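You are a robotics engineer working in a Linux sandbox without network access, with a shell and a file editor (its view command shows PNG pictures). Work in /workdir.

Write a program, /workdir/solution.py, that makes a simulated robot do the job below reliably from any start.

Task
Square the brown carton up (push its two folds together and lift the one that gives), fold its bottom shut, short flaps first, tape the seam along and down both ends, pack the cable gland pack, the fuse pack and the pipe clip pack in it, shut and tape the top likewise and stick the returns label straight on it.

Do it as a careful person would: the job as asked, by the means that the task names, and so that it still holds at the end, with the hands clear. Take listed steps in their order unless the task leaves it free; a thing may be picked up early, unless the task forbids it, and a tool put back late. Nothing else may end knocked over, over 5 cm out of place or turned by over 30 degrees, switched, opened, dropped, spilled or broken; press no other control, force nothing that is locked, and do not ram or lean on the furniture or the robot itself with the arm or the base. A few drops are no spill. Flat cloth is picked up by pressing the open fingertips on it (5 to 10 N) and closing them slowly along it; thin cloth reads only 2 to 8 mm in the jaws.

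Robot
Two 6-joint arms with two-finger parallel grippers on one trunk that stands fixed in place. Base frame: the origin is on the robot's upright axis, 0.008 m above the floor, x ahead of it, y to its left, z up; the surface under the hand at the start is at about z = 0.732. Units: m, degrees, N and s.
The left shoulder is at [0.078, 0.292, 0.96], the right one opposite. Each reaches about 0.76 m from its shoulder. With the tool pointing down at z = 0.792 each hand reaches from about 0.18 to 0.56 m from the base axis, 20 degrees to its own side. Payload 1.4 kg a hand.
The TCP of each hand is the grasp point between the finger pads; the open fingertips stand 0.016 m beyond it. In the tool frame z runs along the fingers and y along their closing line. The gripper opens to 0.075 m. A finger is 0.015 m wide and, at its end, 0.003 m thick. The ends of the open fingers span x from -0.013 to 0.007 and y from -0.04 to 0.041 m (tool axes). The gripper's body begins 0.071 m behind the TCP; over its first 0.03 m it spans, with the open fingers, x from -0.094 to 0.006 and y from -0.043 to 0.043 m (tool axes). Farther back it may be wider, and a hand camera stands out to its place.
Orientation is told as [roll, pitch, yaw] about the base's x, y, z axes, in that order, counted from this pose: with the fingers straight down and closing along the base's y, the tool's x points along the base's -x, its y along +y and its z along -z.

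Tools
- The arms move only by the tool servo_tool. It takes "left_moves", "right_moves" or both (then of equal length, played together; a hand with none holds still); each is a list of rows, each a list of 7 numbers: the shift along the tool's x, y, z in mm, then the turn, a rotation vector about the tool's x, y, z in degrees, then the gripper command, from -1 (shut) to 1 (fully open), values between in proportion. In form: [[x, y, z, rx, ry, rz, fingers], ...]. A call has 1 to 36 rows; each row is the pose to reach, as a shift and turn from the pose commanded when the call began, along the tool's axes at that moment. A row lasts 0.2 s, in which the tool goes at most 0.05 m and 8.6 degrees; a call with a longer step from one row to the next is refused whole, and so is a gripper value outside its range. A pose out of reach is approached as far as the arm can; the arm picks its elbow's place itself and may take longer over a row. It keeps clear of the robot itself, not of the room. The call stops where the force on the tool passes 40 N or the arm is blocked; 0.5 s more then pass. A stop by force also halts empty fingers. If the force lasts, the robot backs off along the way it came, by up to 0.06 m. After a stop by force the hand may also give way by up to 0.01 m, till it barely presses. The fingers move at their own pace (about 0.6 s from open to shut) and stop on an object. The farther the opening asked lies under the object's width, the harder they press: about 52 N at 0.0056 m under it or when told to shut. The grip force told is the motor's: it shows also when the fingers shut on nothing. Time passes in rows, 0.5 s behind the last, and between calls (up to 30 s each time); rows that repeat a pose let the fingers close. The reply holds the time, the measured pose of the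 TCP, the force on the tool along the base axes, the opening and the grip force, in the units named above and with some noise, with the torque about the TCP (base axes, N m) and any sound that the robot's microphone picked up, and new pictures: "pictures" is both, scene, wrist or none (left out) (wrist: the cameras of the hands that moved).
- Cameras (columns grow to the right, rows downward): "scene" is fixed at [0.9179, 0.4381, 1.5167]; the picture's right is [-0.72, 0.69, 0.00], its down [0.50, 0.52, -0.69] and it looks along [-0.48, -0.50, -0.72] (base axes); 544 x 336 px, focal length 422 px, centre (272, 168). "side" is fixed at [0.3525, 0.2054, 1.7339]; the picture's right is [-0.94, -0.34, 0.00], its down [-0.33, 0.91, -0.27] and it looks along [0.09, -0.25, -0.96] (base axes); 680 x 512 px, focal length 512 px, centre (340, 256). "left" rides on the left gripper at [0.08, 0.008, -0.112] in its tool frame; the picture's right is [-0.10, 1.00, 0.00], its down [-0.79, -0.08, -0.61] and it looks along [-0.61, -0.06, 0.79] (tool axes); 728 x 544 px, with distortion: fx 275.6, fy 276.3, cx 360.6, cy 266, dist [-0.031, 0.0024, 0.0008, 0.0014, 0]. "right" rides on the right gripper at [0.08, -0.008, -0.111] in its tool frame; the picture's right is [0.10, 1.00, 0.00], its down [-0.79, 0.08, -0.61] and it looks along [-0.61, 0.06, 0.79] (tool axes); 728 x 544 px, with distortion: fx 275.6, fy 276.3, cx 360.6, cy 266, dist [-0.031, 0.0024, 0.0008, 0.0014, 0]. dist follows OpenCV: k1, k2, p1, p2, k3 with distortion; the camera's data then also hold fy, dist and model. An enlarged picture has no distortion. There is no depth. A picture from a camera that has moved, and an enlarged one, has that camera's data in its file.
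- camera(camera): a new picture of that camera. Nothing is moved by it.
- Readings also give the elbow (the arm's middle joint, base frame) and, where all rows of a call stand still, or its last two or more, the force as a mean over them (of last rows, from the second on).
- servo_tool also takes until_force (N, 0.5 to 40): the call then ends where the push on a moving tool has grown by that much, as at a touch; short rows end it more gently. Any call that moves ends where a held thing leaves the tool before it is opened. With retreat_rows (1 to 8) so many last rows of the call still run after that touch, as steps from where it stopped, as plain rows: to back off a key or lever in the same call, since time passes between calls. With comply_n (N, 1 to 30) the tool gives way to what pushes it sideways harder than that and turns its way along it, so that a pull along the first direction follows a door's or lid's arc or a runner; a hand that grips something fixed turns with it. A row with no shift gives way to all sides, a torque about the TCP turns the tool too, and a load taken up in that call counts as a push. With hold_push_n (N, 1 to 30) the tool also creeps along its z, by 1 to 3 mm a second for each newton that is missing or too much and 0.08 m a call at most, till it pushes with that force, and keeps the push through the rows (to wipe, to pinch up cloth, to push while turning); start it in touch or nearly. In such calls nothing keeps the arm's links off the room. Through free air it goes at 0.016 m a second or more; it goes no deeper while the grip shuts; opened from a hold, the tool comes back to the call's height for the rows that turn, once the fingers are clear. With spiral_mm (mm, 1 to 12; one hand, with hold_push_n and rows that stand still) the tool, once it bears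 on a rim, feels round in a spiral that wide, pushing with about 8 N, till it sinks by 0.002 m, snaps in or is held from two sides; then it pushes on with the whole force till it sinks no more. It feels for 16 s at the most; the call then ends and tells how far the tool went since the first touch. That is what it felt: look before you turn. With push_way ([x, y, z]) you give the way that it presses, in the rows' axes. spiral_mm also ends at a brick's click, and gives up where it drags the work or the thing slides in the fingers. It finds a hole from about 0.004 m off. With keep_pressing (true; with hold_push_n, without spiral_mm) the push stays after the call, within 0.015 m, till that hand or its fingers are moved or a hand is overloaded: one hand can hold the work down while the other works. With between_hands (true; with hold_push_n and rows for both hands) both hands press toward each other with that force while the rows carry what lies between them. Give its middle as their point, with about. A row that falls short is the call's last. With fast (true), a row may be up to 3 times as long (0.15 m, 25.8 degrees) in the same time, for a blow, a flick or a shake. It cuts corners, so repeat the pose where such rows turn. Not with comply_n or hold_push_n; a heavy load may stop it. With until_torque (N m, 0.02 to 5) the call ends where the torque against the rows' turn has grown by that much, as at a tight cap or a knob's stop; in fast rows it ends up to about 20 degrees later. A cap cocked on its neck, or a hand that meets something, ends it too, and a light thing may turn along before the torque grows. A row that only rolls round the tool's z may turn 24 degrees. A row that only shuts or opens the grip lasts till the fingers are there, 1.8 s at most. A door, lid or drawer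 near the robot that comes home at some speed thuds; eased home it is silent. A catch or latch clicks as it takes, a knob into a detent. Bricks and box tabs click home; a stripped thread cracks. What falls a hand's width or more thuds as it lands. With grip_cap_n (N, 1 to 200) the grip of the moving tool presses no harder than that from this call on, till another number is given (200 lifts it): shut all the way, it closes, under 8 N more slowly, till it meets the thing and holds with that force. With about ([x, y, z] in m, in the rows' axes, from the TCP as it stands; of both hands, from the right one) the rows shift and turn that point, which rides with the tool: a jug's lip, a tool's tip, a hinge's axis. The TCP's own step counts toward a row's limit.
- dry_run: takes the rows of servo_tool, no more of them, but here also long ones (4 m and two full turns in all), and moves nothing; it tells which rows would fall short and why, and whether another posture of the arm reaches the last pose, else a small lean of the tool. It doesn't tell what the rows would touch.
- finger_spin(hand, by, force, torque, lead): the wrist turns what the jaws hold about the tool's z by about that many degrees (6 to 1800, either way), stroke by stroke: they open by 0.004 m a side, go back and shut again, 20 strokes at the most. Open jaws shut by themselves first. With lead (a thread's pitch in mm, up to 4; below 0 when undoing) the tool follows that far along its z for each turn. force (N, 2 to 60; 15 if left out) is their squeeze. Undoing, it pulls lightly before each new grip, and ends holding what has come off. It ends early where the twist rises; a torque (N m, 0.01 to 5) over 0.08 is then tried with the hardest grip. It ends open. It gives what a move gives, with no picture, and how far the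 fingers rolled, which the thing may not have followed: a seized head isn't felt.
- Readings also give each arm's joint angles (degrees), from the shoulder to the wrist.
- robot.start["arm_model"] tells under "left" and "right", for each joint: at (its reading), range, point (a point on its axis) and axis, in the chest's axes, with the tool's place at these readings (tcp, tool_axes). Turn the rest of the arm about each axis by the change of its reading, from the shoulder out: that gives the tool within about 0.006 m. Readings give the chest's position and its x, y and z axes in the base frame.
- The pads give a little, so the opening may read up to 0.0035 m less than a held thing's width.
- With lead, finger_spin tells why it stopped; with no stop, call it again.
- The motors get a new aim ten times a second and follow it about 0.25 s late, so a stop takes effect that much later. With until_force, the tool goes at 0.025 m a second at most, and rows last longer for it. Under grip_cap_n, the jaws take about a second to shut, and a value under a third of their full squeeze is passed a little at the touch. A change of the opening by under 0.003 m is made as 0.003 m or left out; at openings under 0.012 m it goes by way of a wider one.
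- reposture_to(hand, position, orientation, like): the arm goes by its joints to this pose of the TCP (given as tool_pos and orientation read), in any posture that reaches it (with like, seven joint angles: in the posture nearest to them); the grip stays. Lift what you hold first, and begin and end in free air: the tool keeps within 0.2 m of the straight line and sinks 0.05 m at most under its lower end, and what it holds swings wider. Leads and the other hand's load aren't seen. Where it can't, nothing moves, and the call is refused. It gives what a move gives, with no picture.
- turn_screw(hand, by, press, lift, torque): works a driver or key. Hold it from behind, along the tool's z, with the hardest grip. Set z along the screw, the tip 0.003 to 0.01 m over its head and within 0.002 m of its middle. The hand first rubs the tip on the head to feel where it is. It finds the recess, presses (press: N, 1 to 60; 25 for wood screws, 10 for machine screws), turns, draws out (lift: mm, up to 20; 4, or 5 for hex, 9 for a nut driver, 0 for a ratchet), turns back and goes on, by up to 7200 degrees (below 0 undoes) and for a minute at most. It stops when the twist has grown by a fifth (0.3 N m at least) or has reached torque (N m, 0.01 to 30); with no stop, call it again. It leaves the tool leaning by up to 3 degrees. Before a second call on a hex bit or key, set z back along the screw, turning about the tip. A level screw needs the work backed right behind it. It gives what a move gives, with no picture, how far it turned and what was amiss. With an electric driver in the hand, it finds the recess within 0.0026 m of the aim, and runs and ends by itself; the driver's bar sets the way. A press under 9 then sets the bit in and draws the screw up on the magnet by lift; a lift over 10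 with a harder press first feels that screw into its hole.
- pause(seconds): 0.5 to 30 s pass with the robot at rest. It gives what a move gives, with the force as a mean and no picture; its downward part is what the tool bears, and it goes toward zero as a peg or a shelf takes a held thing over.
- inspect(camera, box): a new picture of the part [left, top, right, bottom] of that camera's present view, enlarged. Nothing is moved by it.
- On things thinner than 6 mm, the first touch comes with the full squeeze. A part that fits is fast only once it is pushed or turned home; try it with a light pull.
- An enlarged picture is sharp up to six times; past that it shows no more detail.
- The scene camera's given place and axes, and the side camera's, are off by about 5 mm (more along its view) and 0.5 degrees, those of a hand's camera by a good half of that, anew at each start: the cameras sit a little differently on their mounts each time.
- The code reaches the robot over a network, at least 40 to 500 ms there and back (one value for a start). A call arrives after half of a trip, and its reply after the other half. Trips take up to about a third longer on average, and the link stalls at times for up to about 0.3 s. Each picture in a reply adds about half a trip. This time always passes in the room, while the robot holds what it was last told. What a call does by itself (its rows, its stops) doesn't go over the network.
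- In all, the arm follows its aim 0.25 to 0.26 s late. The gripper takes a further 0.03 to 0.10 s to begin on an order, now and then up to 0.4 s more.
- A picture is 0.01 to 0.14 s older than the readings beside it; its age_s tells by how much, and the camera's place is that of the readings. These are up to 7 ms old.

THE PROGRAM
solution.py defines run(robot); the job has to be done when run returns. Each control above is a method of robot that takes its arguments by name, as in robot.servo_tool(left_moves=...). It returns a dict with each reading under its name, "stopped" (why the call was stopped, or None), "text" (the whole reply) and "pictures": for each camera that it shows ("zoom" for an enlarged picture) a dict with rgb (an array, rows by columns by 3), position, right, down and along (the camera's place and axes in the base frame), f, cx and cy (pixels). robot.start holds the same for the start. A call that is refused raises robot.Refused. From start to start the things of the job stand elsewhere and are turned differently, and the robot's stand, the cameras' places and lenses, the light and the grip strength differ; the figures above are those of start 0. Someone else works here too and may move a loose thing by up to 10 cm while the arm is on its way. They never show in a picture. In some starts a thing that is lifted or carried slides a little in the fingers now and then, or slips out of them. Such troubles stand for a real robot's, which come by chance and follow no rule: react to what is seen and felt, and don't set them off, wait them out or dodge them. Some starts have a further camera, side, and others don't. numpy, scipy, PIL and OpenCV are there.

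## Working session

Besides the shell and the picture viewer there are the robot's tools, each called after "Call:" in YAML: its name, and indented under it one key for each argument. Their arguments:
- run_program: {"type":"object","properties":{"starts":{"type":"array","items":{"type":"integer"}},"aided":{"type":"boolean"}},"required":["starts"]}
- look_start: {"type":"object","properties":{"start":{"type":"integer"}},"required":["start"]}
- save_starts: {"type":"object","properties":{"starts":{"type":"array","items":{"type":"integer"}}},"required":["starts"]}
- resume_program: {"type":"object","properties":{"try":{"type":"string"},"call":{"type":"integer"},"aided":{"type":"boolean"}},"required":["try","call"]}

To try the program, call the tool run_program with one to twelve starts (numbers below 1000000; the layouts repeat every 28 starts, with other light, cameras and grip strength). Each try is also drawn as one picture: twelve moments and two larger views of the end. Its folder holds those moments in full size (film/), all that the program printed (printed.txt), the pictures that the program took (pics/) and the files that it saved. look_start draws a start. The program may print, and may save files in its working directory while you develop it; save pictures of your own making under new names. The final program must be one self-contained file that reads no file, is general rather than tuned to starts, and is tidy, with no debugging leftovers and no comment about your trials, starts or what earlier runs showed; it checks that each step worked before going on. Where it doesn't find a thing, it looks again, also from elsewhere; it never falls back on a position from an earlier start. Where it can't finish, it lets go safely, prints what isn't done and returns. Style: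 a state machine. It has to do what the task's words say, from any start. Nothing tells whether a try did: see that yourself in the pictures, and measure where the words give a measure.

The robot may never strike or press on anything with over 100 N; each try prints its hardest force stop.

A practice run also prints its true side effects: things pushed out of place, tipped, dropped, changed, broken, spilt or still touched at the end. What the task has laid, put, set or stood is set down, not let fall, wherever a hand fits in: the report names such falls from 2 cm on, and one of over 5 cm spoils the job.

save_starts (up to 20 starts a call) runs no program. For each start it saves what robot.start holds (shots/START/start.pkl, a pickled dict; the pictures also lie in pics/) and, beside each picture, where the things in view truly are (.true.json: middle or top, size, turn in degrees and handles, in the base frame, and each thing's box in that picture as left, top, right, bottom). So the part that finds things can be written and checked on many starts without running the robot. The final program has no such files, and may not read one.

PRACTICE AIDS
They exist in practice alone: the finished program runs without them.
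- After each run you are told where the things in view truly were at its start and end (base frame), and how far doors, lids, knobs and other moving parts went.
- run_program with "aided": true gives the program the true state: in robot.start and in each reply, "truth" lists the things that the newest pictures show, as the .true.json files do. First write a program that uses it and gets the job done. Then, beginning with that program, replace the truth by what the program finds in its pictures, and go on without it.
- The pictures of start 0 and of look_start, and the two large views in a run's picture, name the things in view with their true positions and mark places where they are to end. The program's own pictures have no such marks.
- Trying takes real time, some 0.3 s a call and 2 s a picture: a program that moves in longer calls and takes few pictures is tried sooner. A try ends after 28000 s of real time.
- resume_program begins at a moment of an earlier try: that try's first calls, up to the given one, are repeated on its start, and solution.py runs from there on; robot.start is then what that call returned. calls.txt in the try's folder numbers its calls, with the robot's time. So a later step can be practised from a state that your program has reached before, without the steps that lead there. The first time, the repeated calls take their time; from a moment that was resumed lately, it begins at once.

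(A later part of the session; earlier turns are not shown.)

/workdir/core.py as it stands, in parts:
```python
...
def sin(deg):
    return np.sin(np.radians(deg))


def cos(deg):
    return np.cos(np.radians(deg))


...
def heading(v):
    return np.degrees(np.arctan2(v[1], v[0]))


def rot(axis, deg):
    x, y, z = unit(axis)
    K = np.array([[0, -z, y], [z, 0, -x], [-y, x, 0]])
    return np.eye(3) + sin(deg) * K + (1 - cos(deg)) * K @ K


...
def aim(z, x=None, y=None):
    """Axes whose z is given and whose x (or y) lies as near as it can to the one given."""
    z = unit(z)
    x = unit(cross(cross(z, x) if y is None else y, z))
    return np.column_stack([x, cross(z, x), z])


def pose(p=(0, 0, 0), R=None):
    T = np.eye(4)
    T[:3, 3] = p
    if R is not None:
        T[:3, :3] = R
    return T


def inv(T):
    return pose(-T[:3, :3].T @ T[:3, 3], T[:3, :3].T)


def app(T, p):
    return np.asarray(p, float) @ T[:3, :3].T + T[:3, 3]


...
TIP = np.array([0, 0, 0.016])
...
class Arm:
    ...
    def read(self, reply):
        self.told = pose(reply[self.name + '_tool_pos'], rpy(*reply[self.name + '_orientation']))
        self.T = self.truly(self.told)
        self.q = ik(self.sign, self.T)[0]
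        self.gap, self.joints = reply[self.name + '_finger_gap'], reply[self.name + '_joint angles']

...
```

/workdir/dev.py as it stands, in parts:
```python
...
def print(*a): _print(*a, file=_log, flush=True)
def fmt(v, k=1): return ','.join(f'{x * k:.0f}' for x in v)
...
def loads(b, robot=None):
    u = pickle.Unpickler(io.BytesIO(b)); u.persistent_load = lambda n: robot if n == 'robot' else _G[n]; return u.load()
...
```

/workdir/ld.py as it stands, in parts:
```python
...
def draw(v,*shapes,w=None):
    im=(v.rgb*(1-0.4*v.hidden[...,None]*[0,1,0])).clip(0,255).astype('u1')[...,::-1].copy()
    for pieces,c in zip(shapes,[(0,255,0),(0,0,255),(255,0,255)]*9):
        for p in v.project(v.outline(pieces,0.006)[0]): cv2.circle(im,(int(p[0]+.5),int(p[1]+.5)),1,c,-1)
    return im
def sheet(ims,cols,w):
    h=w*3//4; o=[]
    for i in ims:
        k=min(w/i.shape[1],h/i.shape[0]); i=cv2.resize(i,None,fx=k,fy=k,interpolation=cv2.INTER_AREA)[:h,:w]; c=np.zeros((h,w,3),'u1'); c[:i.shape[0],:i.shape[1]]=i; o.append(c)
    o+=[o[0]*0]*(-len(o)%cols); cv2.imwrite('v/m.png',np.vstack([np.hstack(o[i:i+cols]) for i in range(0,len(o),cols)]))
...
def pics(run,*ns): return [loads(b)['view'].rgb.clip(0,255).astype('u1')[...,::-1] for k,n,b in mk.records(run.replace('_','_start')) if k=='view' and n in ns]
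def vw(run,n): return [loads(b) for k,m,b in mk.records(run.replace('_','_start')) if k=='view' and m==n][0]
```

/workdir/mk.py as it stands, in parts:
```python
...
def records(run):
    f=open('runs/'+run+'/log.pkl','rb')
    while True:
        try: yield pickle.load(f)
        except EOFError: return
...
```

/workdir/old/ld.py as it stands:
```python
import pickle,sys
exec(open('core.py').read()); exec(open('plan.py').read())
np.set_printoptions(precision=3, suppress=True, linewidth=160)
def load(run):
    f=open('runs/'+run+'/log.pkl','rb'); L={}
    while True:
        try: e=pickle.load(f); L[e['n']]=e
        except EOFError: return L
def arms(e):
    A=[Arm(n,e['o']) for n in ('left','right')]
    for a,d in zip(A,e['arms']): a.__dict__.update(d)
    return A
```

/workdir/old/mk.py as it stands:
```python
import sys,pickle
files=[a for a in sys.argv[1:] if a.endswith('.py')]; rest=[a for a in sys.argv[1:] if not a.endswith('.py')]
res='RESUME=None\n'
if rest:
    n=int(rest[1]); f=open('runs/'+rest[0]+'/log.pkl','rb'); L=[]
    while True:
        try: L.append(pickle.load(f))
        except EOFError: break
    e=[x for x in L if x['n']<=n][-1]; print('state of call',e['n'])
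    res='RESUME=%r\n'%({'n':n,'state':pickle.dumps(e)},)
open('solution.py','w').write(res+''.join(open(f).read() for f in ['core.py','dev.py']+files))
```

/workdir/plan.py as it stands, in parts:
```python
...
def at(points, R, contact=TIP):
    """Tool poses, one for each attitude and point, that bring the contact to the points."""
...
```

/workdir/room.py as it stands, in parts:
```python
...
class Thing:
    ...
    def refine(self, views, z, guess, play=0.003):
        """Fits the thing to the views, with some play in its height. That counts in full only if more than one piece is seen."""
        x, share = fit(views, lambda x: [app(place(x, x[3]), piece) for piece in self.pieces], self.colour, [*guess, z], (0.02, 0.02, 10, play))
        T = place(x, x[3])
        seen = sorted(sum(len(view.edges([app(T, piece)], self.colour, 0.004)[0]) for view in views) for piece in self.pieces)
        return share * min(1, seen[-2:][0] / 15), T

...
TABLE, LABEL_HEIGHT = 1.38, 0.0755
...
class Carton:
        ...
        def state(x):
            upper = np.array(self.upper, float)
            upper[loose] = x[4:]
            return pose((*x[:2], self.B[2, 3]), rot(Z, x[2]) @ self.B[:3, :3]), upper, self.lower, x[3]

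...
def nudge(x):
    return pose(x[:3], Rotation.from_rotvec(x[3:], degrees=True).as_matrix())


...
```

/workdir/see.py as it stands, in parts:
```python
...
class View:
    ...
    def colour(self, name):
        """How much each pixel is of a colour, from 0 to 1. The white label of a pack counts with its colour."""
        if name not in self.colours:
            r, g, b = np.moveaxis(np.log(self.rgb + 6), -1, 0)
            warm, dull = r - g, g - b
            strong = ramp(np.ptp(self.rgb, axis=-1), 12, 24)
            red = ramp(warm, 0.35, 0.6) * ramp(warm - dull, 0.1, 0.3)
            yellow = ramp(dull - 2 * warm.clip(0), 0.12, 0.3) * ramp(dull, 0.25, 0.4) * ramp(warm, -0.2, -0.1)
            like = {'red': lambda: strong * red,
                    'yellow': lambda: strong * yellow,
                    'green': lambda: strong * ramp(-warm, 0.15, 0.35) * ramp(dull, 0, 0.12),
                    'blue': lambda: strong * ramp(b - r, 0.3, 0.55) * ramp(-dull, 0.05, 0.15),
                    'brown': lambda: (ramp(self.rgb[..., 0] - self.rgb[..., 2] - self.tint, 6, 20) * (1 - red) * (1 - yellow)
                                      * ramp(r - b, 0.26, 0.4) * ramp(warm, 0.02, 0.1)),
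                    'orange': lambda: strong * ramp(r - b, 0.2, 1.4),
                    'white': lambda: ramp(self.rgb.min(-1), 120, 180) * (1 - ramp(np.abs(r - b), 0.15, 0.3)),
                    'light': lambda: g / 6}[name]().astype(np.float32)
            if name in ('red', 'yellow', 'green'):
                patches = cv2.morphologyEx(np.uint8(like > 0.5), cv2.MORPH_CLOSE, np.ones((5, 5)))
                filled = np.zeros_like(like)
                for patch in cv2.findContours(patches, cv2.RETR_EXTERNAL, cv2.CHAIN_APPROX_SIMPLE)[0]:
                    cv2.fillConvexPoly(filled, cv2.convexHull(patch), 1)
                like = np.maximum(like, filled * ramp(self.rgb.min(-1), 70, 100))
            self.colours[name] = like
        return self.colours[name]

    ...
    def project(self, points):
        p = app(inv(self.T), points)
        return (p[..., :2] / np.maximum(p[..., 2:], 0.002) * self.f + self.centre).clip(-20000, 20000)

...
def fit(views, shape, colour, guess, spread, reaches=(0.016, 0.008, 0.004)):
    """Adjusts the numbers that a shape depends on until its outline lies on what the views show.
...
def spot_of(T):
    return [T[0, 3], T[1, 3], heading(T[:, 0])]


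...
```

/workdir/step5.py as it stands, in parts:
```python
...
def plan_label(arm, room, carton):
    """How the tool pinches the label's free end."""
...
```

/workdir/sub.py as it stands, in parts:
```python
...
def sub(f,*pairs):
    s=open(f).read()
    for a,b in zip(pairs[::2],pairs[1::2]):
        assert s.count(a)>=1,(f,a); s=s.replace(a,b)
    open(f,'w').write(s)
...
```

```bash
cd /workdir && cat job5.py && W=150 ./lg 137_101 668 712
```

```text
class Labelling(Packing):
    """Sticking the label on the shut top."""

    def take_label(self):
        body, arm, room, label = self.body, self.left, self.room, self.room.label
        if label.held is not None:
            return self.lay_label
        self.rest(self.right, self.obstacles())
        if self.shows_white(self.locate() @ LABEL_PLACE):
            return self.press_label
        held = plan_label(arm, room, self.carton)
        body.travel(arm, label_way(room, self.carton)[0] @ held, self.obstacles(), LABEL_GAP)
        seen = self.aim_at(arm, label)
        if seen is None:
            return self.take_label
        poses = seen @ inv(label.T) @ label_way(room, self.carton) @ held
        body.travel(arm, poses[0], self.obstacles(), LABEL_GAP)
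        body.settle(arm)
        body.go(arm, poses[1], speed=0.04)
        body.settle(arm, tries=1)
        body.grip(arm, 0, 20)
        body.go(arm, poses[2], speed=0.04)
        arm.carry(balls=[(*(d * poses[2, 2, :3] + 0.016 * Z), 0.035) for d in (-0.03, -0.07)])
        body.clear(arm)
        if self.shows_white(label.T, [self.eyes.view(arm.name)]):
            arm.carry()
            raise Setback('the label has stayed on its feeder')
        label.held = held
        return self.lay_label

    def shows_white(self, T, views=None):
        """Whether the label is seen to lie in this pose."""
        points = app(T, grid((-0.03, -0.02), (0.03, 0.05), 0.005, LABEL_HEIGHT))
        white, seen = np.sum([view.read('white', points) for view in views or self.glances(points[6, 6], 0.15)], (0, 2, 3))
        return white > 0.3 * seen

    def lay_label(self):
        body, arm, room = self.body, self.left, self.room
        body.travel(arm, label_way(room, self.carton)[3] @ room.label.held, self.obstacles())
        if self.moved():
            return self.lay_label
        poses = label_way(room, self.carton) @ room.label.held
        body.go(arm, poses[3], speed=0.06)
        body.settle(arm)
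        body.go(arm, list(poses[4:]), speed=0.04)
        return self.press_label

    def press_label(self):
        """The right fingertip presses each third of the label on, and holds it while the left hand comes off the glue."""
        body, (left, right), label = self.body, self.body.arms, self.room.label
        spots = plan_press(right, self.carton, self.room.around(), left)
        body.travel(right, spots[0, 0], self.obstacles(), 0)
        for k, (above, on) in enumerate(spots):
            body.go(right, [above, on, Way(on, -7 * Z)], speed=0.04, rest=3)
            if k == 1 and label.held is not None:
                body.go(right, Way(on, -13 * Z))
                label.held = None
                left.carry()
                body.grip(left, 0.012)
                body.go(left, shifted(left.goal, -0.05 * self.carton.B[:3, 0]), speed=0.025)
                self.withdraw(left)
            body.go(right, [on, above], speed=0.06)
        self.withdraw(right)
        return self.check_label

    def check_label(self):
        T = self.locate() @ LABEL_PLACE
        self.look_at(self.right, self.carton.B[:3, 3], (0.33, 0.38), 0.9)
        share, seen = self.room.label.refine(self.glances(self.carton.B[:3, 3], 0.2), T[2, 3], spot_of(T))
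        self.rest(self.right, self.obstacles())
        if share < 0.4:
            raise Setback('the label is not to be seen on the carton')
        if apart(seen, T)[1] < 6:
            self.done.add('stick the label on straight')
~ 668 tape gun True 4 share 0.94 ('652,-337', 34) ('616,-352,777', 35.0)
= 668 take_label 2139s wall 88 bbf=90 btf=90 fbf=90 ftf=90 ltf=90 rtf=90 @466,-82,801 y-43 t90
  669 travel r 305,-301,1022 e -2,-1,-0 F -0,0,0 g 0
~ 673 carton 0.8997326203208557 4 share 0.90 473,-86,800 y-43.2 c92 90,90,90,90
  678 travel l 551,299,822 e -1,-1,-0 F -1,0,2 g 28
  680 travel l 538,298,818 e -3,-2,-5 F -1,1,2 g 28
  681 settle l 542,299,825 e 1,-0,2 F -1,0,1 g 28
  682 settle l 539,298,823 e -1,-1,0 F -1,0,0 g 28
  683 take_label l 573,289,824 e 0,2,1 F 2,-1,-2 g 28
  684 settle l 573,287,823 e 0,0,0 F 2,-1,-2 g 28
  685 grip l 573,287,822 e 0,0,-1 F 1,-1,-1 g 0
  686 take_label l 544,296,962 e -2,-1,-1 F -2,1,1 g 0
!SETBACK 687 the label has stayed on its feeder ['take_label:2511']
take_label: the label has stayed on its feeder
  688 come_away l 544,296,962 e -2,-2,-1 F -2,1,1 g 0 | r 305,-301,1022 e -2,-1,-0 F -0,0,0 g 0
  689 travel l 305,301,1022 e -2,1,0 F -1,0,4 g 0
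  690 travel r 305,-301,1022 e -2,-1,-0 F -0,0,0 g 0
= 690 take_label 2168s wall 88 bbf=90 btf=90 fbf=90 ftf=90 lbf=90 ltf=90 rtf=90 @466,-82,801 y-43 t90
  691 travel r 305,-301,1022 e -2,-1,-0 F -0,0,0 g 0
~ 695 carton 0.904 4 share 0.90 473,-87,800 y-43.0 c92 90,90,90,90
  700 travel l 550,299,821 e -2,-0,-1 F -1,0,1 g 28
  702 travel l 539,298,820 e -2,-1,-3 F -1,1,1 g 28
  703 settle l 540,299,822 e -1,-0,-1 F -1,0,1 g 28
  704 take_label l 573,288,824 e 0,2,1 F 2,-1,-2 g 28
  705 settle l 572,285,821 e -1,-1,-2 F 1,-1,-1 g 28
  706 grip l 570,286,818 e -3,0,-5 F 1,-1,-1 g 0
  707 take_label l 545,297,962 e -1,-1,-1 F -1,0,1 g 0
!SETBACK 708 the label has stayed on its feeder ['take_label:2511']
take_label: the label has stayed on its feeder
  709 come_away l 545,297,962 e -1,-1,-2 F -1,0,1 g 0 | r 305,-301,1022 e -2,-1,-0 F -0,0,0 g 0
  710 travel l 306,301,1022 e -2,1,-0 F -1,0,4 g 0
  711 travel r 305,-301,1022 e -2,-1,-0 F -0,0,0 g 0
= 711 take_label 2197s wall 88 bbf=90 btf=90 fbf=90 ftf=90 lbf=90 ltf=90 rtf=90 @466,-82,801 y-43 t90
  712 travel r 305,-301,1022 e -2,-1,-0 F -0,0,0 g 0
```

```bash
cd /workdir && cat step5.py; grep -n "class Label" -A60 room.py
```

```text
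# ---------------------------------------------------------------- the label

LABEL_PLACE, LABEL_GAP = pose((0, 0.034, 0.0525 - LABEL_HEIGHT), rot(Z, -90)), 0.028


def plan_label(arm, room, carton):
    """How the tool pinches the label's free end."""
    ways = [(tilt, side, slant) for tilt in (25, 30, 35, 40) for side in (1, -1) for slant in range(-60, 61, 10)]
    holds = np.array([at([0, -0.044, LABEL_HEIGHT], aim(cos(tilt) * Y - sin(tilt) * Z, x=side * X) @ rot(Y, slant), TIP + 0.003 * X)
                      for tilt, side, slant in ways])
    plan = Options(arm, label_way(room, carton) @ holds, [room.around(room.label) + carton.blocks()] * 9, [LABEL_GAP] * 2 + [0] * 7,
                   np.array([((tilt - 30) / 15) ** 2 + (slant / 40) ** 2 for tilt, _, slant in ways])).best()
    return inv(room.label.T) @ plan.poses[1]


def plan_press(arm, carton, around, other):
    """A fingertip above and on each third of the label."""
    R, off = leaning(-Z, 50)
    points = [(0, y, LABEL_HEIGHT + up) for y in (0.038, 0.005, -0.038) for up in (0.025, 0)]
    poses = at(app(carton.B @ LABEL_PLACE, points), R)
    best = Options(arm, poses[:, :4], [around] * 4, 0, off).best(other.balls(other.q)[None])
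    return at(app(carton.B @ LABEL_PLACE, points), best.poses[0, :3, :3]).reshape(3, 2, 4, 4)


def label_way(room, carton):
    """The label's free end is lifted off the feeder, and laid down along an arc, since the rest of it droops."""
    taking = [room.label.T @ pose(d) for d in ((0, -0.035, 0), (0, 0, 0), (0, -0.03, 0.14))]
    laying = [carton.B @ LABEL_PLACE @ pose((0, 0.1 * (1 - cos(angle)), 0.1 * sin(angle) + up))
              for angle, up in ((45, 0.05), (45, 0), (35, 0), (25, 0), (15, 0), (7, 0))]
    return np.array(taking + laying)
```

```bash
cd /workdir && cat > t.py <<'E'
exec(open('ld.py').read())
ims=pics('137_101',679,687,701,708)+pics('137_106',*range(630,660))[:0]
sheet(ims,2,700)
E
python3 t.py; grep -n "take_label" runs/137_start106/log.txt | head; grep -n -i "label" room.py
```

```text
523:= 634 take_label 1842s wall 88 btf=90 ftf=90 ltf=90 rtf=90 @435,-84,792 y-44 t90
529:  648 take_label l 502,260,816 e 2,1,2 F 1,-1,-2 g 28 # wall 88 btf=90 fbf=90 ftf=90 lbf=90 ltf=90 rtf=90 @435,-84,792 y-44 t90 
532:  651 take_label l 470,262,954 e -1,-1,-0 F -3,1,1 g 0 # wall 88 bbf=90 btf=90 ftf=90 lbf=90 ltf=90 rtf=90 @435,-84,792 y-44 t90 
135:TABLE, LABEL_HEIGHT = 1.38, 0.0755
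165:        self.label = Thing('returns label', 'white', [cuboid((0.076, 0.114, 0.0002), (0, 0, LABEL_HEIGHT))],
178:        if self.label not in without:
179:            blocks.append(Block(self.label.T, (0.076, 0.114, 0.002), (0, 0, LABEL_HEIGHT)))
181:        return blocks + [thing.block() for thing in [self.label] + loose]
```

View /workdir/v/m.png

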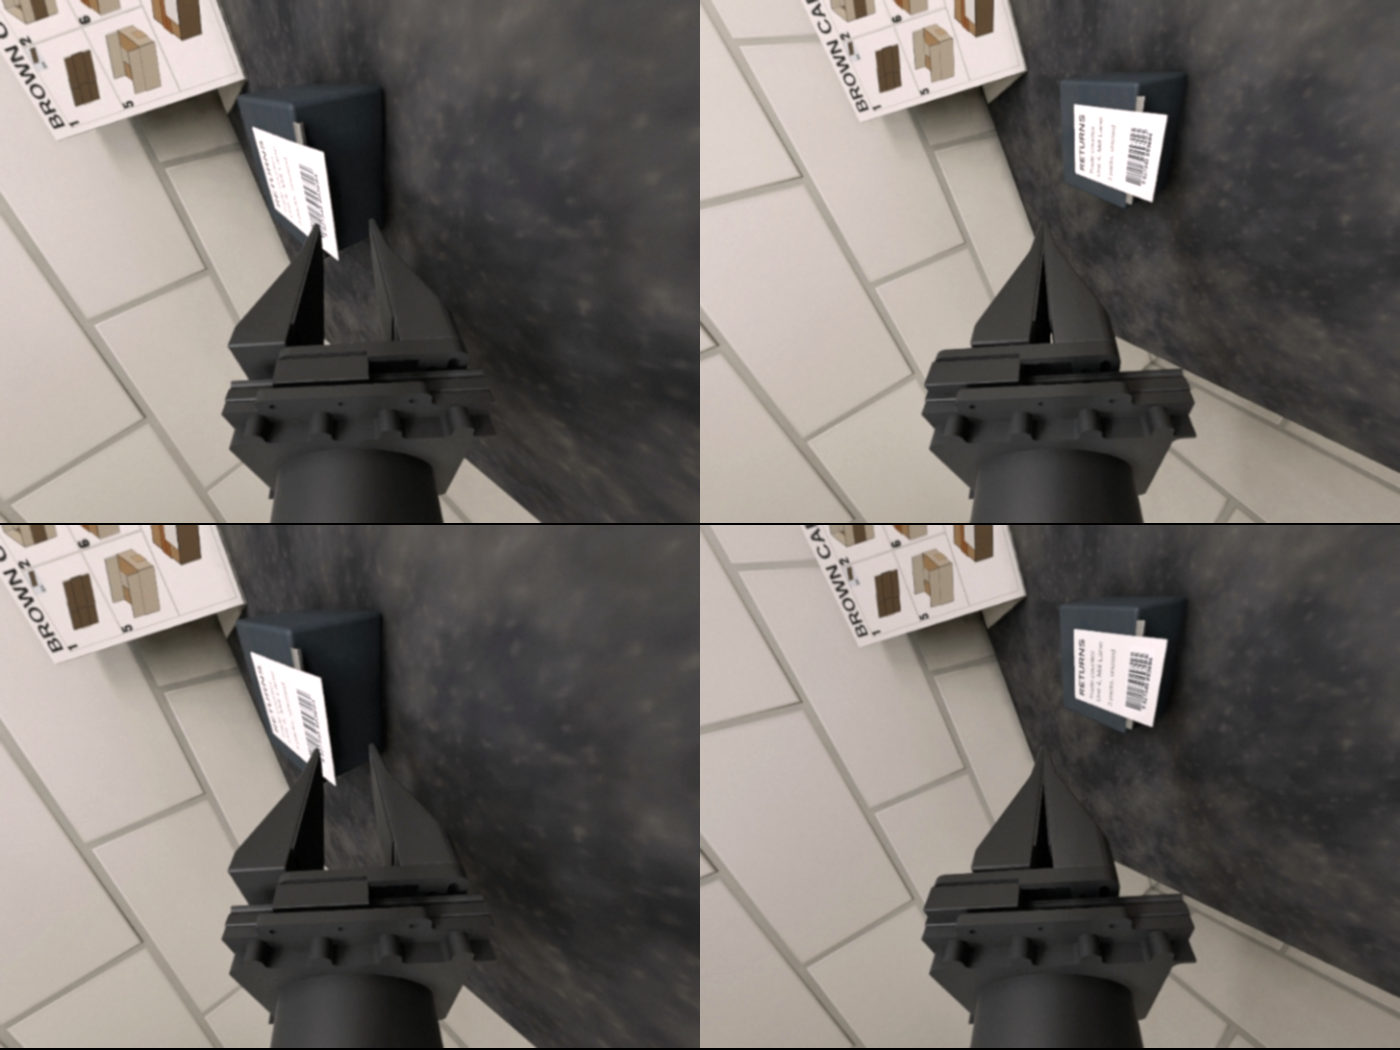

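```bash
cd /workdir && cat > t.py <<'E'
exec(open('ld.py').read())
import os
for d in sorted(glob.glob('runs/1[1-3]*_start*')):
    if not os.path.exists(d+'/log.txt'): continue
    L=open(d+'/log.txt').read().split('\n'); run=d[5:]
    st=None; ns=[]
    for i,l in enumerate(L):
        if l.startswith('= '): st=l.split()[2]
        if st=='take_label' and ' grip l' in l: ns.append((int(l.split()[0]), 'stayed' in ' '.join(L[i:i+4])))
    if not ns: continue
    recs={n:b for k,n,b in mk.records(run) if k=='move' and n in [m for m,_ in ns]}
    first=None
    for k,n,b in mk.records(run):
        if k=='state':
            t=loads(b)['truth'].get('returns label')
            if t: first=t; break
    for n,bad in ns:
        e=loads(recs[n]); a=e['arms'][0]; t=first
        Lb=pose(t['centre'],rot(Z,t['yaw'])); H=inv(Lb)@a.T
        print(run,n,'BAD' if bad else 'ok ','tip',fmt(app(H,TIP),1000),'z',fmt(H[:3,2],100),'y',fmt(H[:3,1],100),'gap %.1f'%(a.gap*1000),'q',fmt(a.q))
E
python3 t.py
```

```text
110_start68 1159 BAD tip -3,-50,5 z -0,82,-57 y 0,-57,-82 gap 0.0 q -14,25,147,-44,71,76
110_start68 1185 ok  tip -1,-51,5 z 2,82,-57 y 1,-57,-82 gap 4.3 q -14,25,146,-43,70,76
110_start73 1043 BAD tip -5,-43,-9 z -0,80,-60 y 1,-60,-80 gap 0.0 q -13,41,113,-22,62,68
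110_start73 1070 BAD tip -6,-42,-9 z -0,80,-59 y 2,-59,-80 gap 0.0 q -13,42,113,-23,62,68
110_start73 1096 ok  tip -1,-30,7 z 1,83,-55 y -1,-55,-83 gap 0.3 q -12,41,112,-24,61,68
110_start74 722 ok  tip 3,-42,13 z 0,83,-55 y -0,-55,-83 gap 0.4 q 13,37,117,-30,91,91
119_start57 1030 ok  tip 1,-41,14 z -0,84,-54 y 0,-54,-84 gap 0.2 q 19,54,82,-13,80,84
119_start75 718 ok  tip 4,-42,8 z -0,84,-54 y 1,54,84 gap 0.3 q 26,32,135,-42,111,-76
119_start76 909 ok  tip -2,-48,13 z -0,84,-54 y -1,54,84 gap 0.3 q 7,19,154,-48,110,-76
124_start77 756 ok  tip 1,-52,4 z -0,82,-58 y 0,58,82 gap 5.0 q 5,23,145,-42,101,-82
124_start78 705 ok  tip -1,-56,3 z 0,82,-57 y -0,-57,-82 gap 3.6 q -4,27,145,-46,80,83
124_start79 683 ok  tip -4,-46,14 z -0,85,-53 y -0,53,85 gap 0.4 q 8,29,144,-51,99,-85
124_start80 768 ok  tip -1,-45,8 z -1,84,-54 y 0,54,84 gap 0.4 q 25,50,93,-20,95,-87
124_start81 716 ok  tip 5,-50,14 z 1,84,-54 y 1,-54,-84 gap 0.0 q 27,54,86,-16,102,99
124_start86 730 ok  tip 6,-32,8 z 18,83,-53 y 0,54,84 gap 0.3 q 25,34,126,-37,105,-74
124_start87 1230 ok  tip 3,-48,17 z 19,83,-52 y 1,-53,-85 gap 0.2 q 23,37,128,-43,96,101
134_start82 753 ok  tip 3,-52,-1 z 18,81,-56 y -0,-57,-82 gap 4.4 q 23,33,135,-43,100,103
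134_start84 669 ok  tip 0,-54,1 z 1,82,-57 y 1,-57,-82 gap 3.8 q -0,33,132,-37,67,74
134_start85 840 ok  tip 1,-40,10 z 0,83,-55 y -0,-55,-83 gap 0.4 q 19,55,81,-12,80,83
134_start88 773 ok  tip 4,-37,8 z -1,84,-54 y 0,54,84 gap 0.4 q 28,42,113,-31,108,-79
134_start89 676 ok  tip 7,-47,18 z 1,85,-53 y 0,-53,-85 gap 0.0 q 17,39,114,-31,96,94
134_start92 685 ok  tip 0,-48,16 z -1,85,-52 y -1,52,85 gap 0.4 q 20,29,138,-41,115,-73
134_start94 716 ok  tip 6,-50,14 z 35,83,-44 y 1,-47,-88 gap 0.2 q 24,56,89,-28,107,110
137_start101 685 BAD tip 2,-44,-2 z -1,81,-58 y 1,-58,-81 gap 0.0 q -12,38,115,-22,63,68
137_start101 706 BAD tip 3,-47,-6 z -1,81,-59 y 1,-59,-81 gap 0.0 q -12,38,116,-22,63,68
137_start101 727 BAD tip 2,-45,-3 z -1,82,-58 y 1,-58,-82 gap 0.0 q -12,38,116,-23,63,69
137_start101 749 BAD tip -0,-43,-1 z -1,82,-57 y 1,-57,-82 gap 0.0 q -12,38,116,-23,63,69
137_start104 831 ok  tip -9,-54,11 z -3,84,-54 y -0,54,84 gap 0.3 q 7,22,156,-52,111,-77
137_start106 650 ok  tip 1,-55,-3 z 2,81,-59 y -0,-59,-81 gap 4.4 q -4,27,144,-45,80,83
```

```bash
cd /workdir && W=110 ./lg 134_89 669 678; W=110 ./lg 134_92 678 687;  W=110 ./lg 137_106 644 652; W=110 ./lg 110_73 1038 1045;  W=110 ./lg 110_73 1090 1098; grep -n "def grip" -A25 core.py; grep -n "def settle" -A22 core.py
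```

```text
  670 travel l 563,115,822 e -1,-0,-2 F 2,-1,-1 g 28
  672 travel l 555,114,817 e -2,1,-6 F -3,1,3 g 28
  673 settle l 556,112,822 e -0,-1,-1 F -5,2,5 g 28
  674 take_label l 591,103,826 e 0,-4,4 F -1,1,1 g 28
  675 settle l 592,106,824 e 1,-1,1 F -1,1,1 g 28
  676 grip l 598,105,838 e 7,-2,15 F 1,0,-2 g 0
  677 take_label l 562,111,960 e 1,-1,-2 F -4,2,3 g 0
= 678 lay_label 1165s wall 88 btf=90 fbf=90 ftf=90 lbf=90 ltf=90 rtf=90 @448,-83,797 y-42 t90
  679 travel l 472,260,820 e 1,3,3 F -2,-1,1 g 28
  681 travel l 470,257,818 e 1,2,3 F -2,-1,1 g 28
  682 settle l 469,256,815 e -0,1,-1 F -2,-1,0 g 28
  683 take_label l 505,260,817 e 1,-1,1 F 1,0,-2 g 28
  684 settle l 505,260,817 e 1,-1,2 F 2,0,-2 g 28
  685 grip l 509,261,829 e 5,0,13 F 6,1,-7 g 0
  686 take_label l 474,256,958 e -0,-1,2 F 0,0,-1 g 0
= 687 lay_label 1240s wall 88 bbf=90 btf=90 ftf=90 lbf=90 ltf=90 rtf=90 @446,-94,790 y-44 t90
  644 travel l 470,266,814 e -1,0,-1 F 2,-1,-1 g 28
  646 travel l 462,264,809 e -3,0,-6 F 1,-0,0 g 28
  647 settle l 465,264,815 e -1,-0,0 F -1,0,1 g 28
  648 take_label l 502,260,816 e 2,1,2 F 1,-1,-2 g 28
  649 settle l 500,258,813 e -0,-2,-1 F 1,-1,-1 g 28
  650 grip l 499,257,812 e -2,-2,-3 F 1,-0,-1 g 4
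  651 take_label l 470,262,954 e -1,-1,-0 F -3,1,1 g 0
= 652 lay_label 1866s wall 88 bbf=90 btf=90 ftf=90 lbf=90 ltf=90 rtf=90 @435,-84,792 y-44 t90
  1038 settle l 551,301,810 e -0,0,-1 F -1,1,3 g 20
  1039 take_label l 582,292,813 e -1,4,1 F 3,-1,-1 g 20
  1040 settle l 582,291,813 e -1,4,1 F 4,-3,-1 g 20
  1041 settle l 582,291,812 e -1,4,1 F 7,-4,-2 g 20
  1042 settle l 582,291,812 e -1,4,1 F 8,-5,-4 g 20
  1043 grip l 577,293,804 e -7,5,-7 F 9,-5,-3 g 0
  1044 take_label l 559,294,952 e 4,-4,1 F -3,1,3 g 0
!SETBACK 1045 the label has stayed on its feeder ['take_label:2277']
take_label: the label has stayed on its feeder
~ 1090 returns label True 4 share 0.94 ('623,267', -113) ('614,271,813', -112.0)
  1091 take_label l 553,302,815 e 1,2,4 F 0,0,2 g 20
  1092 settle l 551,300,811 e -0,-0,0 F -1,0,3 g 20
  1093 take_label l 583,289,810 e -1,2,-1 F 1,-1,0 g 20
  1094 settle l 586,287,814 e 2,1,3 F 0,-1,1 g 20
  1095 settle l 585,286,812 e 1,-0,1 F -0,-0,1 g 20
  1096 grip l 587,284,820 e 4,-3,8 F 2,-1,-2 g 0
  1097 take_label l 557,295,955 e 1,-3,4 F -3,2,3 g 0
= 1098 lay_label 1646s wall 90 bbf=90 btf=90 ftf=90 lbf=90 ltf=90 rtf=90 @446,-78,790 y-44 t90
471:    def grip(self, arm, gap, cap=200):
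472-        self.go(arm, Way(arm.goal, arm.force, gap), rest=7, grip_cap_n=cap)
473-        return arm.gap
474-
475-    def wait(self, seconds):
476-        self.take(self.robot.pause(seconds=seconds))
477-
478-    def anchor(self, arm):
479-        """Rows count from an arm's last command. When a call has ended early that is in doubt, so it is given one outright."""
480-        T, arm.adrift = arm.limited(arm.told), True
481-        angles = Rotation.from_matrix(T[:3, :3] @ DOWN).as_euler('xyz', degrees=True)
482-        with suppress(self.robot.Refused):
483-            self.take(self.robot.reposture_to(hand=arm.name, position=T[:3, 3].tolist(), orientation=angles.tolist(), like=list(arm.joints)))
484-            arm.command, arm.adrift = T, False
460:    def settle(self, *arms, within=0.002, blocked=(), tries=3):
461-        """Corrects the arms until their contact points are where they are meant to be. Returns whether they are."""
462-        for left in range(tries, -1, -1):
463-            off = [arm for arm in arms if
464-                   np.linalg.norm(arm.error() - sum((d * (d @ arm.error()) for d in blocked), np.zeros(3))) > within]
465-            if not off or not left:
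466-                return not off
467-            for arm in off:
468-                arm.correct(blocked)
469-            self.move(**{arm.name: Way(arm.goal, arm.force) for arm in off})
470-
471-    def grip(self, arm, gap, cap=200):
472-        self.go(arm, Way(arm.goal, arm.force, gap), rest=7, grip_cap_n=cap)
473-        return arm.gap
474-
475-    def wait(self, seconds):
476-        self.take(self.robot.pause(seconds=seconds))
477-
478-    def anchor(self, arm):
479-        """Rows count from an arm's last command. When a call has ended early that is in doubt, so it is given one outright."""
480-        T, arm.adrift = arm.limited(arm.told), True
481-        angles = Rotation.from_matrix(T[:3, :3] @ DOWN).as_euler('xyz', degrees=True)
482-        with suppress(self.robot.Refused):
```

```bash
cd /workdir && cat x1.py | head -20; cat mk.py
```

```text
def exp(self):
    body, left, right, room = self.body, self.left, self.right, self.room
    show = lambda t: print('!X', t, arm_text(left), arm_text(right), D.o['clock'])
    show('before'); right.command = shifted(right.command, 0.02 * X); self.rest(right, self.obstacles(), -10); show('adrift')
    body.go(left, Way(left.goal, -10 * Z)); c = left.T
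    body.anchor(right); show('anchored'); print(D.o['text'][-300:], apart(c, left.T))
    self.rest(right, self.obstacles(), 0); body.go(left, left.goal); show('after')
    self.setbacks['square'] = 3
    return self.arrange
Job.exp = exp
STAGES.append(('exp',))
"""mk.py [until=state,..] [try state[#k]] [as=state] [extra.py ..] | final"""
import sys,pickle,glob,re
def source():
    s=''.join(open(f).read() for f in ['core.py','plan.py','see.py','room.py']+sorted(glob.glob('step?.py'))+sorted(glob.glob('job?.py')))
    return s.replace('STEPS',re.findall(r'^class (\w+)',s.split('class Job(')[0],re.M)[-1])
def records(run):
    f=open('runs/'+run+'/log.pkl','rb')
    while True:
        try: yield pickle.load(f)
        except EOFError: return
if __name__=='__main__':
    A=sys.argv[1:]
    if A==['final']: open('solution.py','w').write(source()); sys.exit()
    kw=dict(a.split('=') for a in A if '=' in a); rest=[a for a in A if '=' not in a and not a.endswith('.py')]; res=None
    if rest:
        ns=[int(l.split()[1]) for l in open('runs/%s/log.txt'%rest[0]) if l.startswith('= ') and l.split()[2]==rest[1].split('#')[0]]
        n=ns[int((rest[1]+'#0').split('#')[1])]; res={'n':n,'state':[b for k,m,b in records(rest[0]) if k=='state' and m==n and rest[1].split('#')[0].encode() in b][0],'as':kw.get('as')}; print('resume',rest[0],n)
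        if 'at' in kw: res['n']=int(kw['at']); res['arms']=[b for k,m,b in records(rest[0]) if k=='move' and m<=res['n']][-1]
    open('solution.py','w').write(source()+'\nRESUME=%r\nUNTIL=%r\n'%(res,kw.get('until','').split(','))+''.join(open(f).read() for f in ['dev.py']+[a for a in A if a.endswith('.py')]))
```

```bash
cd /workdir && cat > t.py <<'E'
exec(open('ld.py').read())
ims=[]
for run,ns in (('137_101',(679,687)),('134_89',(671,)),('137_106',(645,))):
    R=run.replace('_','_start'); e=state(R,'take_label'); job=e['job']; lab=job.room.label; t=state(R,'measure')['truth']['returns label']
    Tt=pose(np.subtract(t['centre'],LABEL_HEIGHT*Z),rot(Z,t['yaw']))
    print(run,'true',t['centre'],t['yaw'],t['size'],'est',lab.T[:3,3]+LABEL_HEIGHT*Z,heading(lab.T[:,0]))
    for n in ns:
        w=vw(run,n); v=w['view']; a=w['arms'][0]
        share,T=lab.refine([v],lab.T[2,3],spot_of(lab.T),0.01); print(n,share,T[:3,3],heading(T[:,0]))
        x,sh=fit([v],lambda x:app(Tt@nudge(x),lab.pieces),'white',np.zeros(6),[.02]*3+[1,1,1]); print('   free',fmt(x[:3],1000),x[3:].round(1),sh)
        im=draw(v,app(Tt,lab.pieces),app(T,lab.pieces))
        for s in (1,-1):
            p=v.project(app(a.T,TIP+s*a.gap/2*Y)); cv2.circle(im,(int(p[0]),int(p[1])),2,(0,255,255),-1)
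        ims.append(cv2.resize(im[60:330,200:560],None,fx=2,fy=2))
sheet(ims,2,700)
E
python3 t.py; grep -n "def refine" -B2 -A14 room.py
```

```text
137_101 true [0.614, 0.271, 0.824] -113.0 [0.076, 0.114, 0.0] est [0.623 0.266 0.823] -113.12916550542099
679 0.9285714285714286 [0.612 0.267 0.748] -112.62802477741647
   free 2,5,-3 [0.7 0.7 0.2] 0.9642857142857143
687 1.0 [0.62  0.268 0.749] -112.64759703277792
   free -0,7,0 [0.1 0.5 0.3] 1.0
134_89 true [0.645, 0.103, 0.82] -100.0 [0.076, 0.114, 0.0] est [0.641 0.099 0.824] -100.08215779299745
671 0.9464285714285714 [0.634 0.096 0.747] -100.06560426961454
   free 8,-7,2 [ 0.5  0.1 -0.2] 0.9642857142857143
137_106 true [0.553, 0.252, 0.815] -97.0 [0.076, 0.114, 0.0] est [0.549 0.253 0.814] -97.11800859727636
645 1.0 [0.543 0.251 0.739] -97.10007308303135
   free 1,-7,-1 [ 0.4  0.1 -0.2] 1.0
38-        return Block(self.T if T is None else T, self.size, self.middle)
39-
40:    def refine(self, views, z, guess, play=0.003):
41-        """Fits the thing to the views, with some play in its height. That counts in full only if more than one piece is seen."""
42-        x, share = fit(views, lambda x: [app(place(x, x[3]), piece) for piece in self.pieces], self.colour, [*guess, z], (0.02, 0.02, 10, play))
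43-        T = place(x, x[3])
44-        seen = sorted(sum(len(view.edges([app(T, piece)], self.colour, 0.004)[0]) for view in views) for piece in self.pieces)
45-        return share * min(1, seen[-2:][0] / 15), T
46-
47-    def candidates(self, views, z, region):
48-        corners = np.concatenate(self.pieces)
49-        extent = np.sqrt(np.ptp(corners[:, 0]) * np.ptp(corners[:, 1]))
50-        step = 0.02 if extent > 0.2 else 0.008
51-        spots = patches(views, self.colour, *region, z + min(0.08, 0.9 * corners[:, 2].max()), extent)
52-        radius = 5 * step + np.linalg.norm(self.middle[:2]) * 1.5
53-        return sorted((search(views, self.pieces, self.colour, np.array([*spot[:2], z]), radius, step, self.yaws)
54-                       for spot in spots), key=lambda found: -found[0])
--
248-            return pose((*x[:2], self.B[2, 3]), rot(Z, x[2]) @ self.B[:3, :3]), upper, self.lower, x[3]
249-
250:        def refined(x):
251-            return fit(views, lambda x: carton_pieces(*state(x)), 'brown', [*x, self.corner, *np.array(self.upper)[loose]],
252-                       [0.02, 0.02, 10, 6] + [12] * len(loose), (0.024, 0.012, 0.006, 0.004))
253-
254-        x, share = refined([*self.B[:2, 3], 0])
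255-        if share < 0.75:
256-            pieces = [piece - self.B[:3, 3] for piece in self.pieces()]
257-            other = refined(search(views, pieces, 'brown', self.B[:3, 3], 0.12, 0.015, range(-35, 36, 7))[1])
258-            x, share = max((x, share), other, key=lambda found: found[1])
259-        if share > 0.55:
260-            self.B, self.upper, _, self.corner = state(x)
261-        return share * (share > 0.55)
262-
263-
264-# ---------------------------------------------------------------- calibration
```

View /workdir/v/m.png

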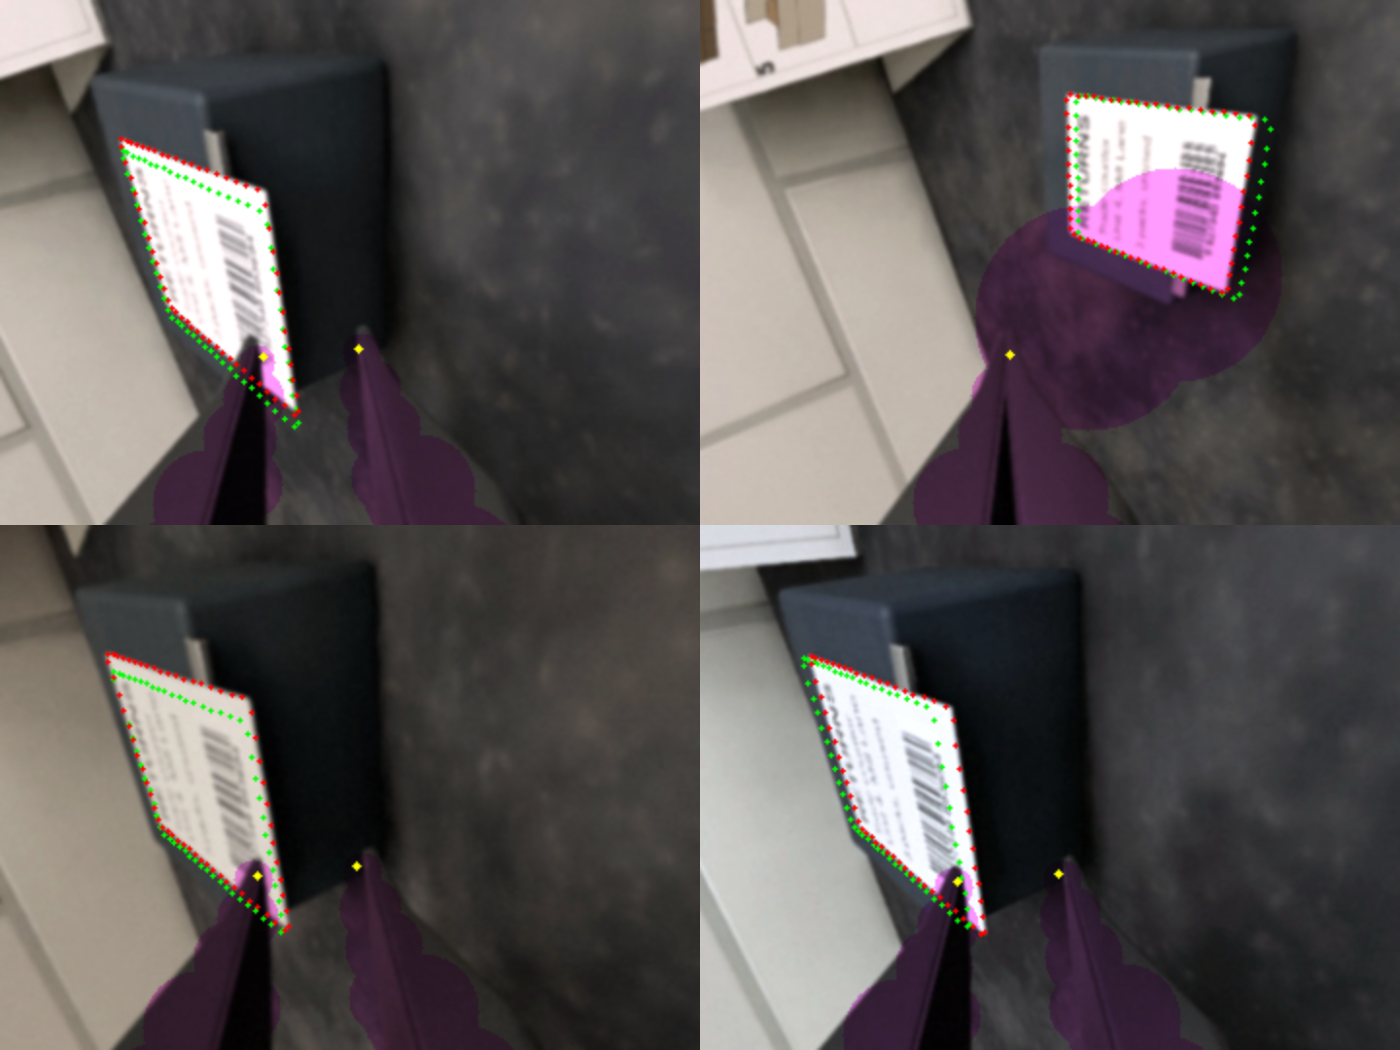

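```bash
cd /workdir && python3 - <<'E'
from sub import *
sub('step5.py','''def plan_label(arm, room, carton):
    """How the tool pinches the label's free end."""''','''def plan_label(arm, room, carton, depth):
    """How the tool pinches the label's free end, so far in from its edge."""''',
'''    holds = np.array([at([0, -0.044, LABEL_HEIGHT], aim(cos(tilt) * Y - sin(tilt) * Z, x=side * X) @ rot(Y, slant), TIP + 0.003 * X)
                      for tilt, side, slant in ways])''','''    R = np.array([aim(cos(tilt) * Y - sin(tilt) * Z, x=side * X) @ rot(Y, slant) for tilt, side, slant in ways])
    holds = at([0, depth - 0.057, LABEL_HEIGHT], R, TIP + 0.003 * X)''')
sub('job5.py',"plan_label(arm, room, self.carton)","plan_label(arm, room, self.carton, 0.018 + 0.004 * self.setbacks['take_label'])")
sub('see.py',"            self.colours[name] = like\n","            self.colours = {name: like}\n")
E
grep -n "^def at" -A8 plan.py core.py; grep -n "\.colour(\|\.read(" *.py | grep -E "^(see|room|step|job)" | cut -c1-170; cat job9.py
```

```text
plan.py:10:def at(points, R, contact=TIP):
plan.py-11-    """Tool poses, one for each attitude and point, that bring the contact to the points."""
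plan.py-12-    points = np.reshape(points, (-1, 3))
plan.py-13-    T = np.zeros(R.shape[:-2] + (len(points), 4, 4))
plan.py-14-    T[..., :3, :3] = R[..., None, :, :]
plan.py-15-    T[..., :3, 3] = points - (R @ contact)[..., None, :]
plan.py-16-    T[..., 3, 3] = 1
plan.py-17-    return T
plan.py-18-
job0.py:81:            readings = [view.read('light', app(T, points)) for view in views]
job4.py:68:        amount = self.eyes.view('right').read(pack.colour, app(self.carton.B, grid((-0.1, -0.07), (0.1, 0.07), 0.005, 0)))[0]
job5.py:36:        white, seen = np.sum([view.read('white', points) for view in views or self.glances(points[6, 6], 0.15)], (0, 2, 3))
room.py:126:            brown, seen = view.read('brown', app(T, ROLL[None, (facing > -0.25) | (ROLL[:, 1] > 0.025)]))
room.py:127:            blue, shows = view.read('blue', app(T, (HUB[None] + HUB.mean(0)) / 2))
room.py:186:        light, seen = np.moveaxis([view.read('light', spots) for view in views], 1, 0)
see.py:90:        return sample(self.colour(colour), px) * seen, seen
see.py:147:        drop = cv2.filter2D(sample(self.colour(colour), lines), -1, np.array([[1, 1, 1, 0, -1, -1, -1]]) / 3)
see.py:202:                (inner, a), (outer, b) = (view.read(colour, points + d + spots - middle) for d in (-across, across))
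see.py:213:    amount, seen = np.sum([view.read(colour, spots) for view in views], 0)


# The states in their order. A setback sends the job back to the first one of its line.
STAGES = [('survey', 'measure'), ('arrange', 'square'), ('stand',), ('turn_gun',), ('fold_short_flaps',), ('fold_long_flaps',),
          ('take_gun', 'cover', 'start_tape', 'finish_tape'), ('park_gun',), ('turn_over',), ('turn',), ('take_pack', 'stow_pack'),
          ('return_gun',), ('take_label', 'lay_label', 'press_label', 'check_label')]
TASKS = ['square the carton', 'fold the bottom', 'tape the bottom', 'pack the cable gland pack', 'pack the fuse pack',
         'pack the pipe clip pack', 'fold the top', 'tape the top', 'put the tape gun back', 'stick the label on straight']
MOST_ENTRIES, MOST_SETBACKS = 16, 4


class Job(Labelling):
    """The state machine. Each state is a method that returns the next one."""

    def run(self, state):
        entries, setbacks = Counter(), self.setbacks
        while state:
            name = state.__name__
            entries[name] += 1
            first = next(stage[0] for stage in STAGES if name in stage)
            if name == first:
                self.body.clear(*self.body.arms)
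            try:
                if entries[name] > MOST_ENTRIES:
                    raise Setback('this step is not getting anywhere')
                state = self.enter(state)
            except Exception as setback:
                print('%s: %s' % (name, setback))
                setbacks[name] += 1
                go_on = self.recover() and setbacks[name] < MOST_SETBACKS
                state = go_on and getattr(self, first)
        left = [task for task in TASKS if task not in self.done]
        print('Not done: %s.' % ', '.join(left) if left else 'The job is done.')

    def enter(self, state):
        return state()

    def recover(self):
        """Returns whether the hands could be brought clear."""
        for _ in range(3):
            try:
                self.come_away()
                return True
            except Exception as setback:
                print('recover: %s' % setback)
        return False

    def come_away(self):
        """Both hands stop pressing, put back what they hold and go to rest. What they have lost is looked for."""
        body, room = self.body, self.room
        if self.work is None:
            return
        if self.carton:
            self.carton.sprung = True
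        body.move(*(arm.goal for arm in body.arms))
        held = {getattr(self, thing.holder): thing for thing in [room.gun] + room.packs if thing.held is not None}
        for arm in [arm for arm in held if arm.gap < 0.01]:
            self.feel(arm, held.pop(arm))
        self.retrace()
        for arm, thing in held.items():
            self.put(arm, thing, thing.T)
        for thing in [room.gun] + room.packs:
            if thing.fallen and not (thing in room.packs and self.carton and self.inside(thing)):
                self.set_right(thing)
            thing.fallen = False

    def set_right(self, thing):
        """Finds a thing that has fallen and brings it to lie as it did. The gun may also have rolled out of reach."""
        for _ in range(9):
            self.seek(thing, self.obstacles())
            up = thing.T[2, 2].round()
            if not up:
                plan, arm = plan_topple(self.body.arms, self.room, thing, self.obstacles(thing))
                self.prod(arm, plan)
            elif thing is self.room.gun and not in_reach(self.right, self.room, thing, moving_holds(up), 4 + up):
                self.draw(self.right, thing, HUB.mean(0) * [1, 1, up > 0], 10)
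            elif up < 0:
                self.put(self.right, thing, self.fetch(self.right, thing, lambda: plan_roll(self.right, self.room, self.work)))
            else:
                return
        raise Setback('the %s cannot be set right' % thing.name)

    def retrace(self):
        """The hands go back the way they came since they were last in free air, and grasp nothing. From there the empty ones go to rest."""
        body, busy = self.body, list(self.body.arms)
        trail, body.trail = body.trail, []
        try:
            while busy and trail:
                for arm in [arm for arm in busy if trail[-1].get(arm, 0) is None or arm.clearance(arm.q, self.obstacles()) > 0.015]:
                    if arm.order:
                        arm.carry()
                    if not arm.weight:
                        self.rest(arm, self.obstacles())
                    busy.remove(arm)
                ways = {arm.name: Way(way.T, gap=max(way.gap, arm.order)) for arm, way in trail.pop().items() if arm in busy}
                if ways:
                    body.move(**ways, speed=0.08)
        finally:
            body.trail = trail
            body.clear(*(arm for arm in body.arms if arm not in busy))


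def run(robot):
    job = Job(robot)
    job.run(job.survey)
```

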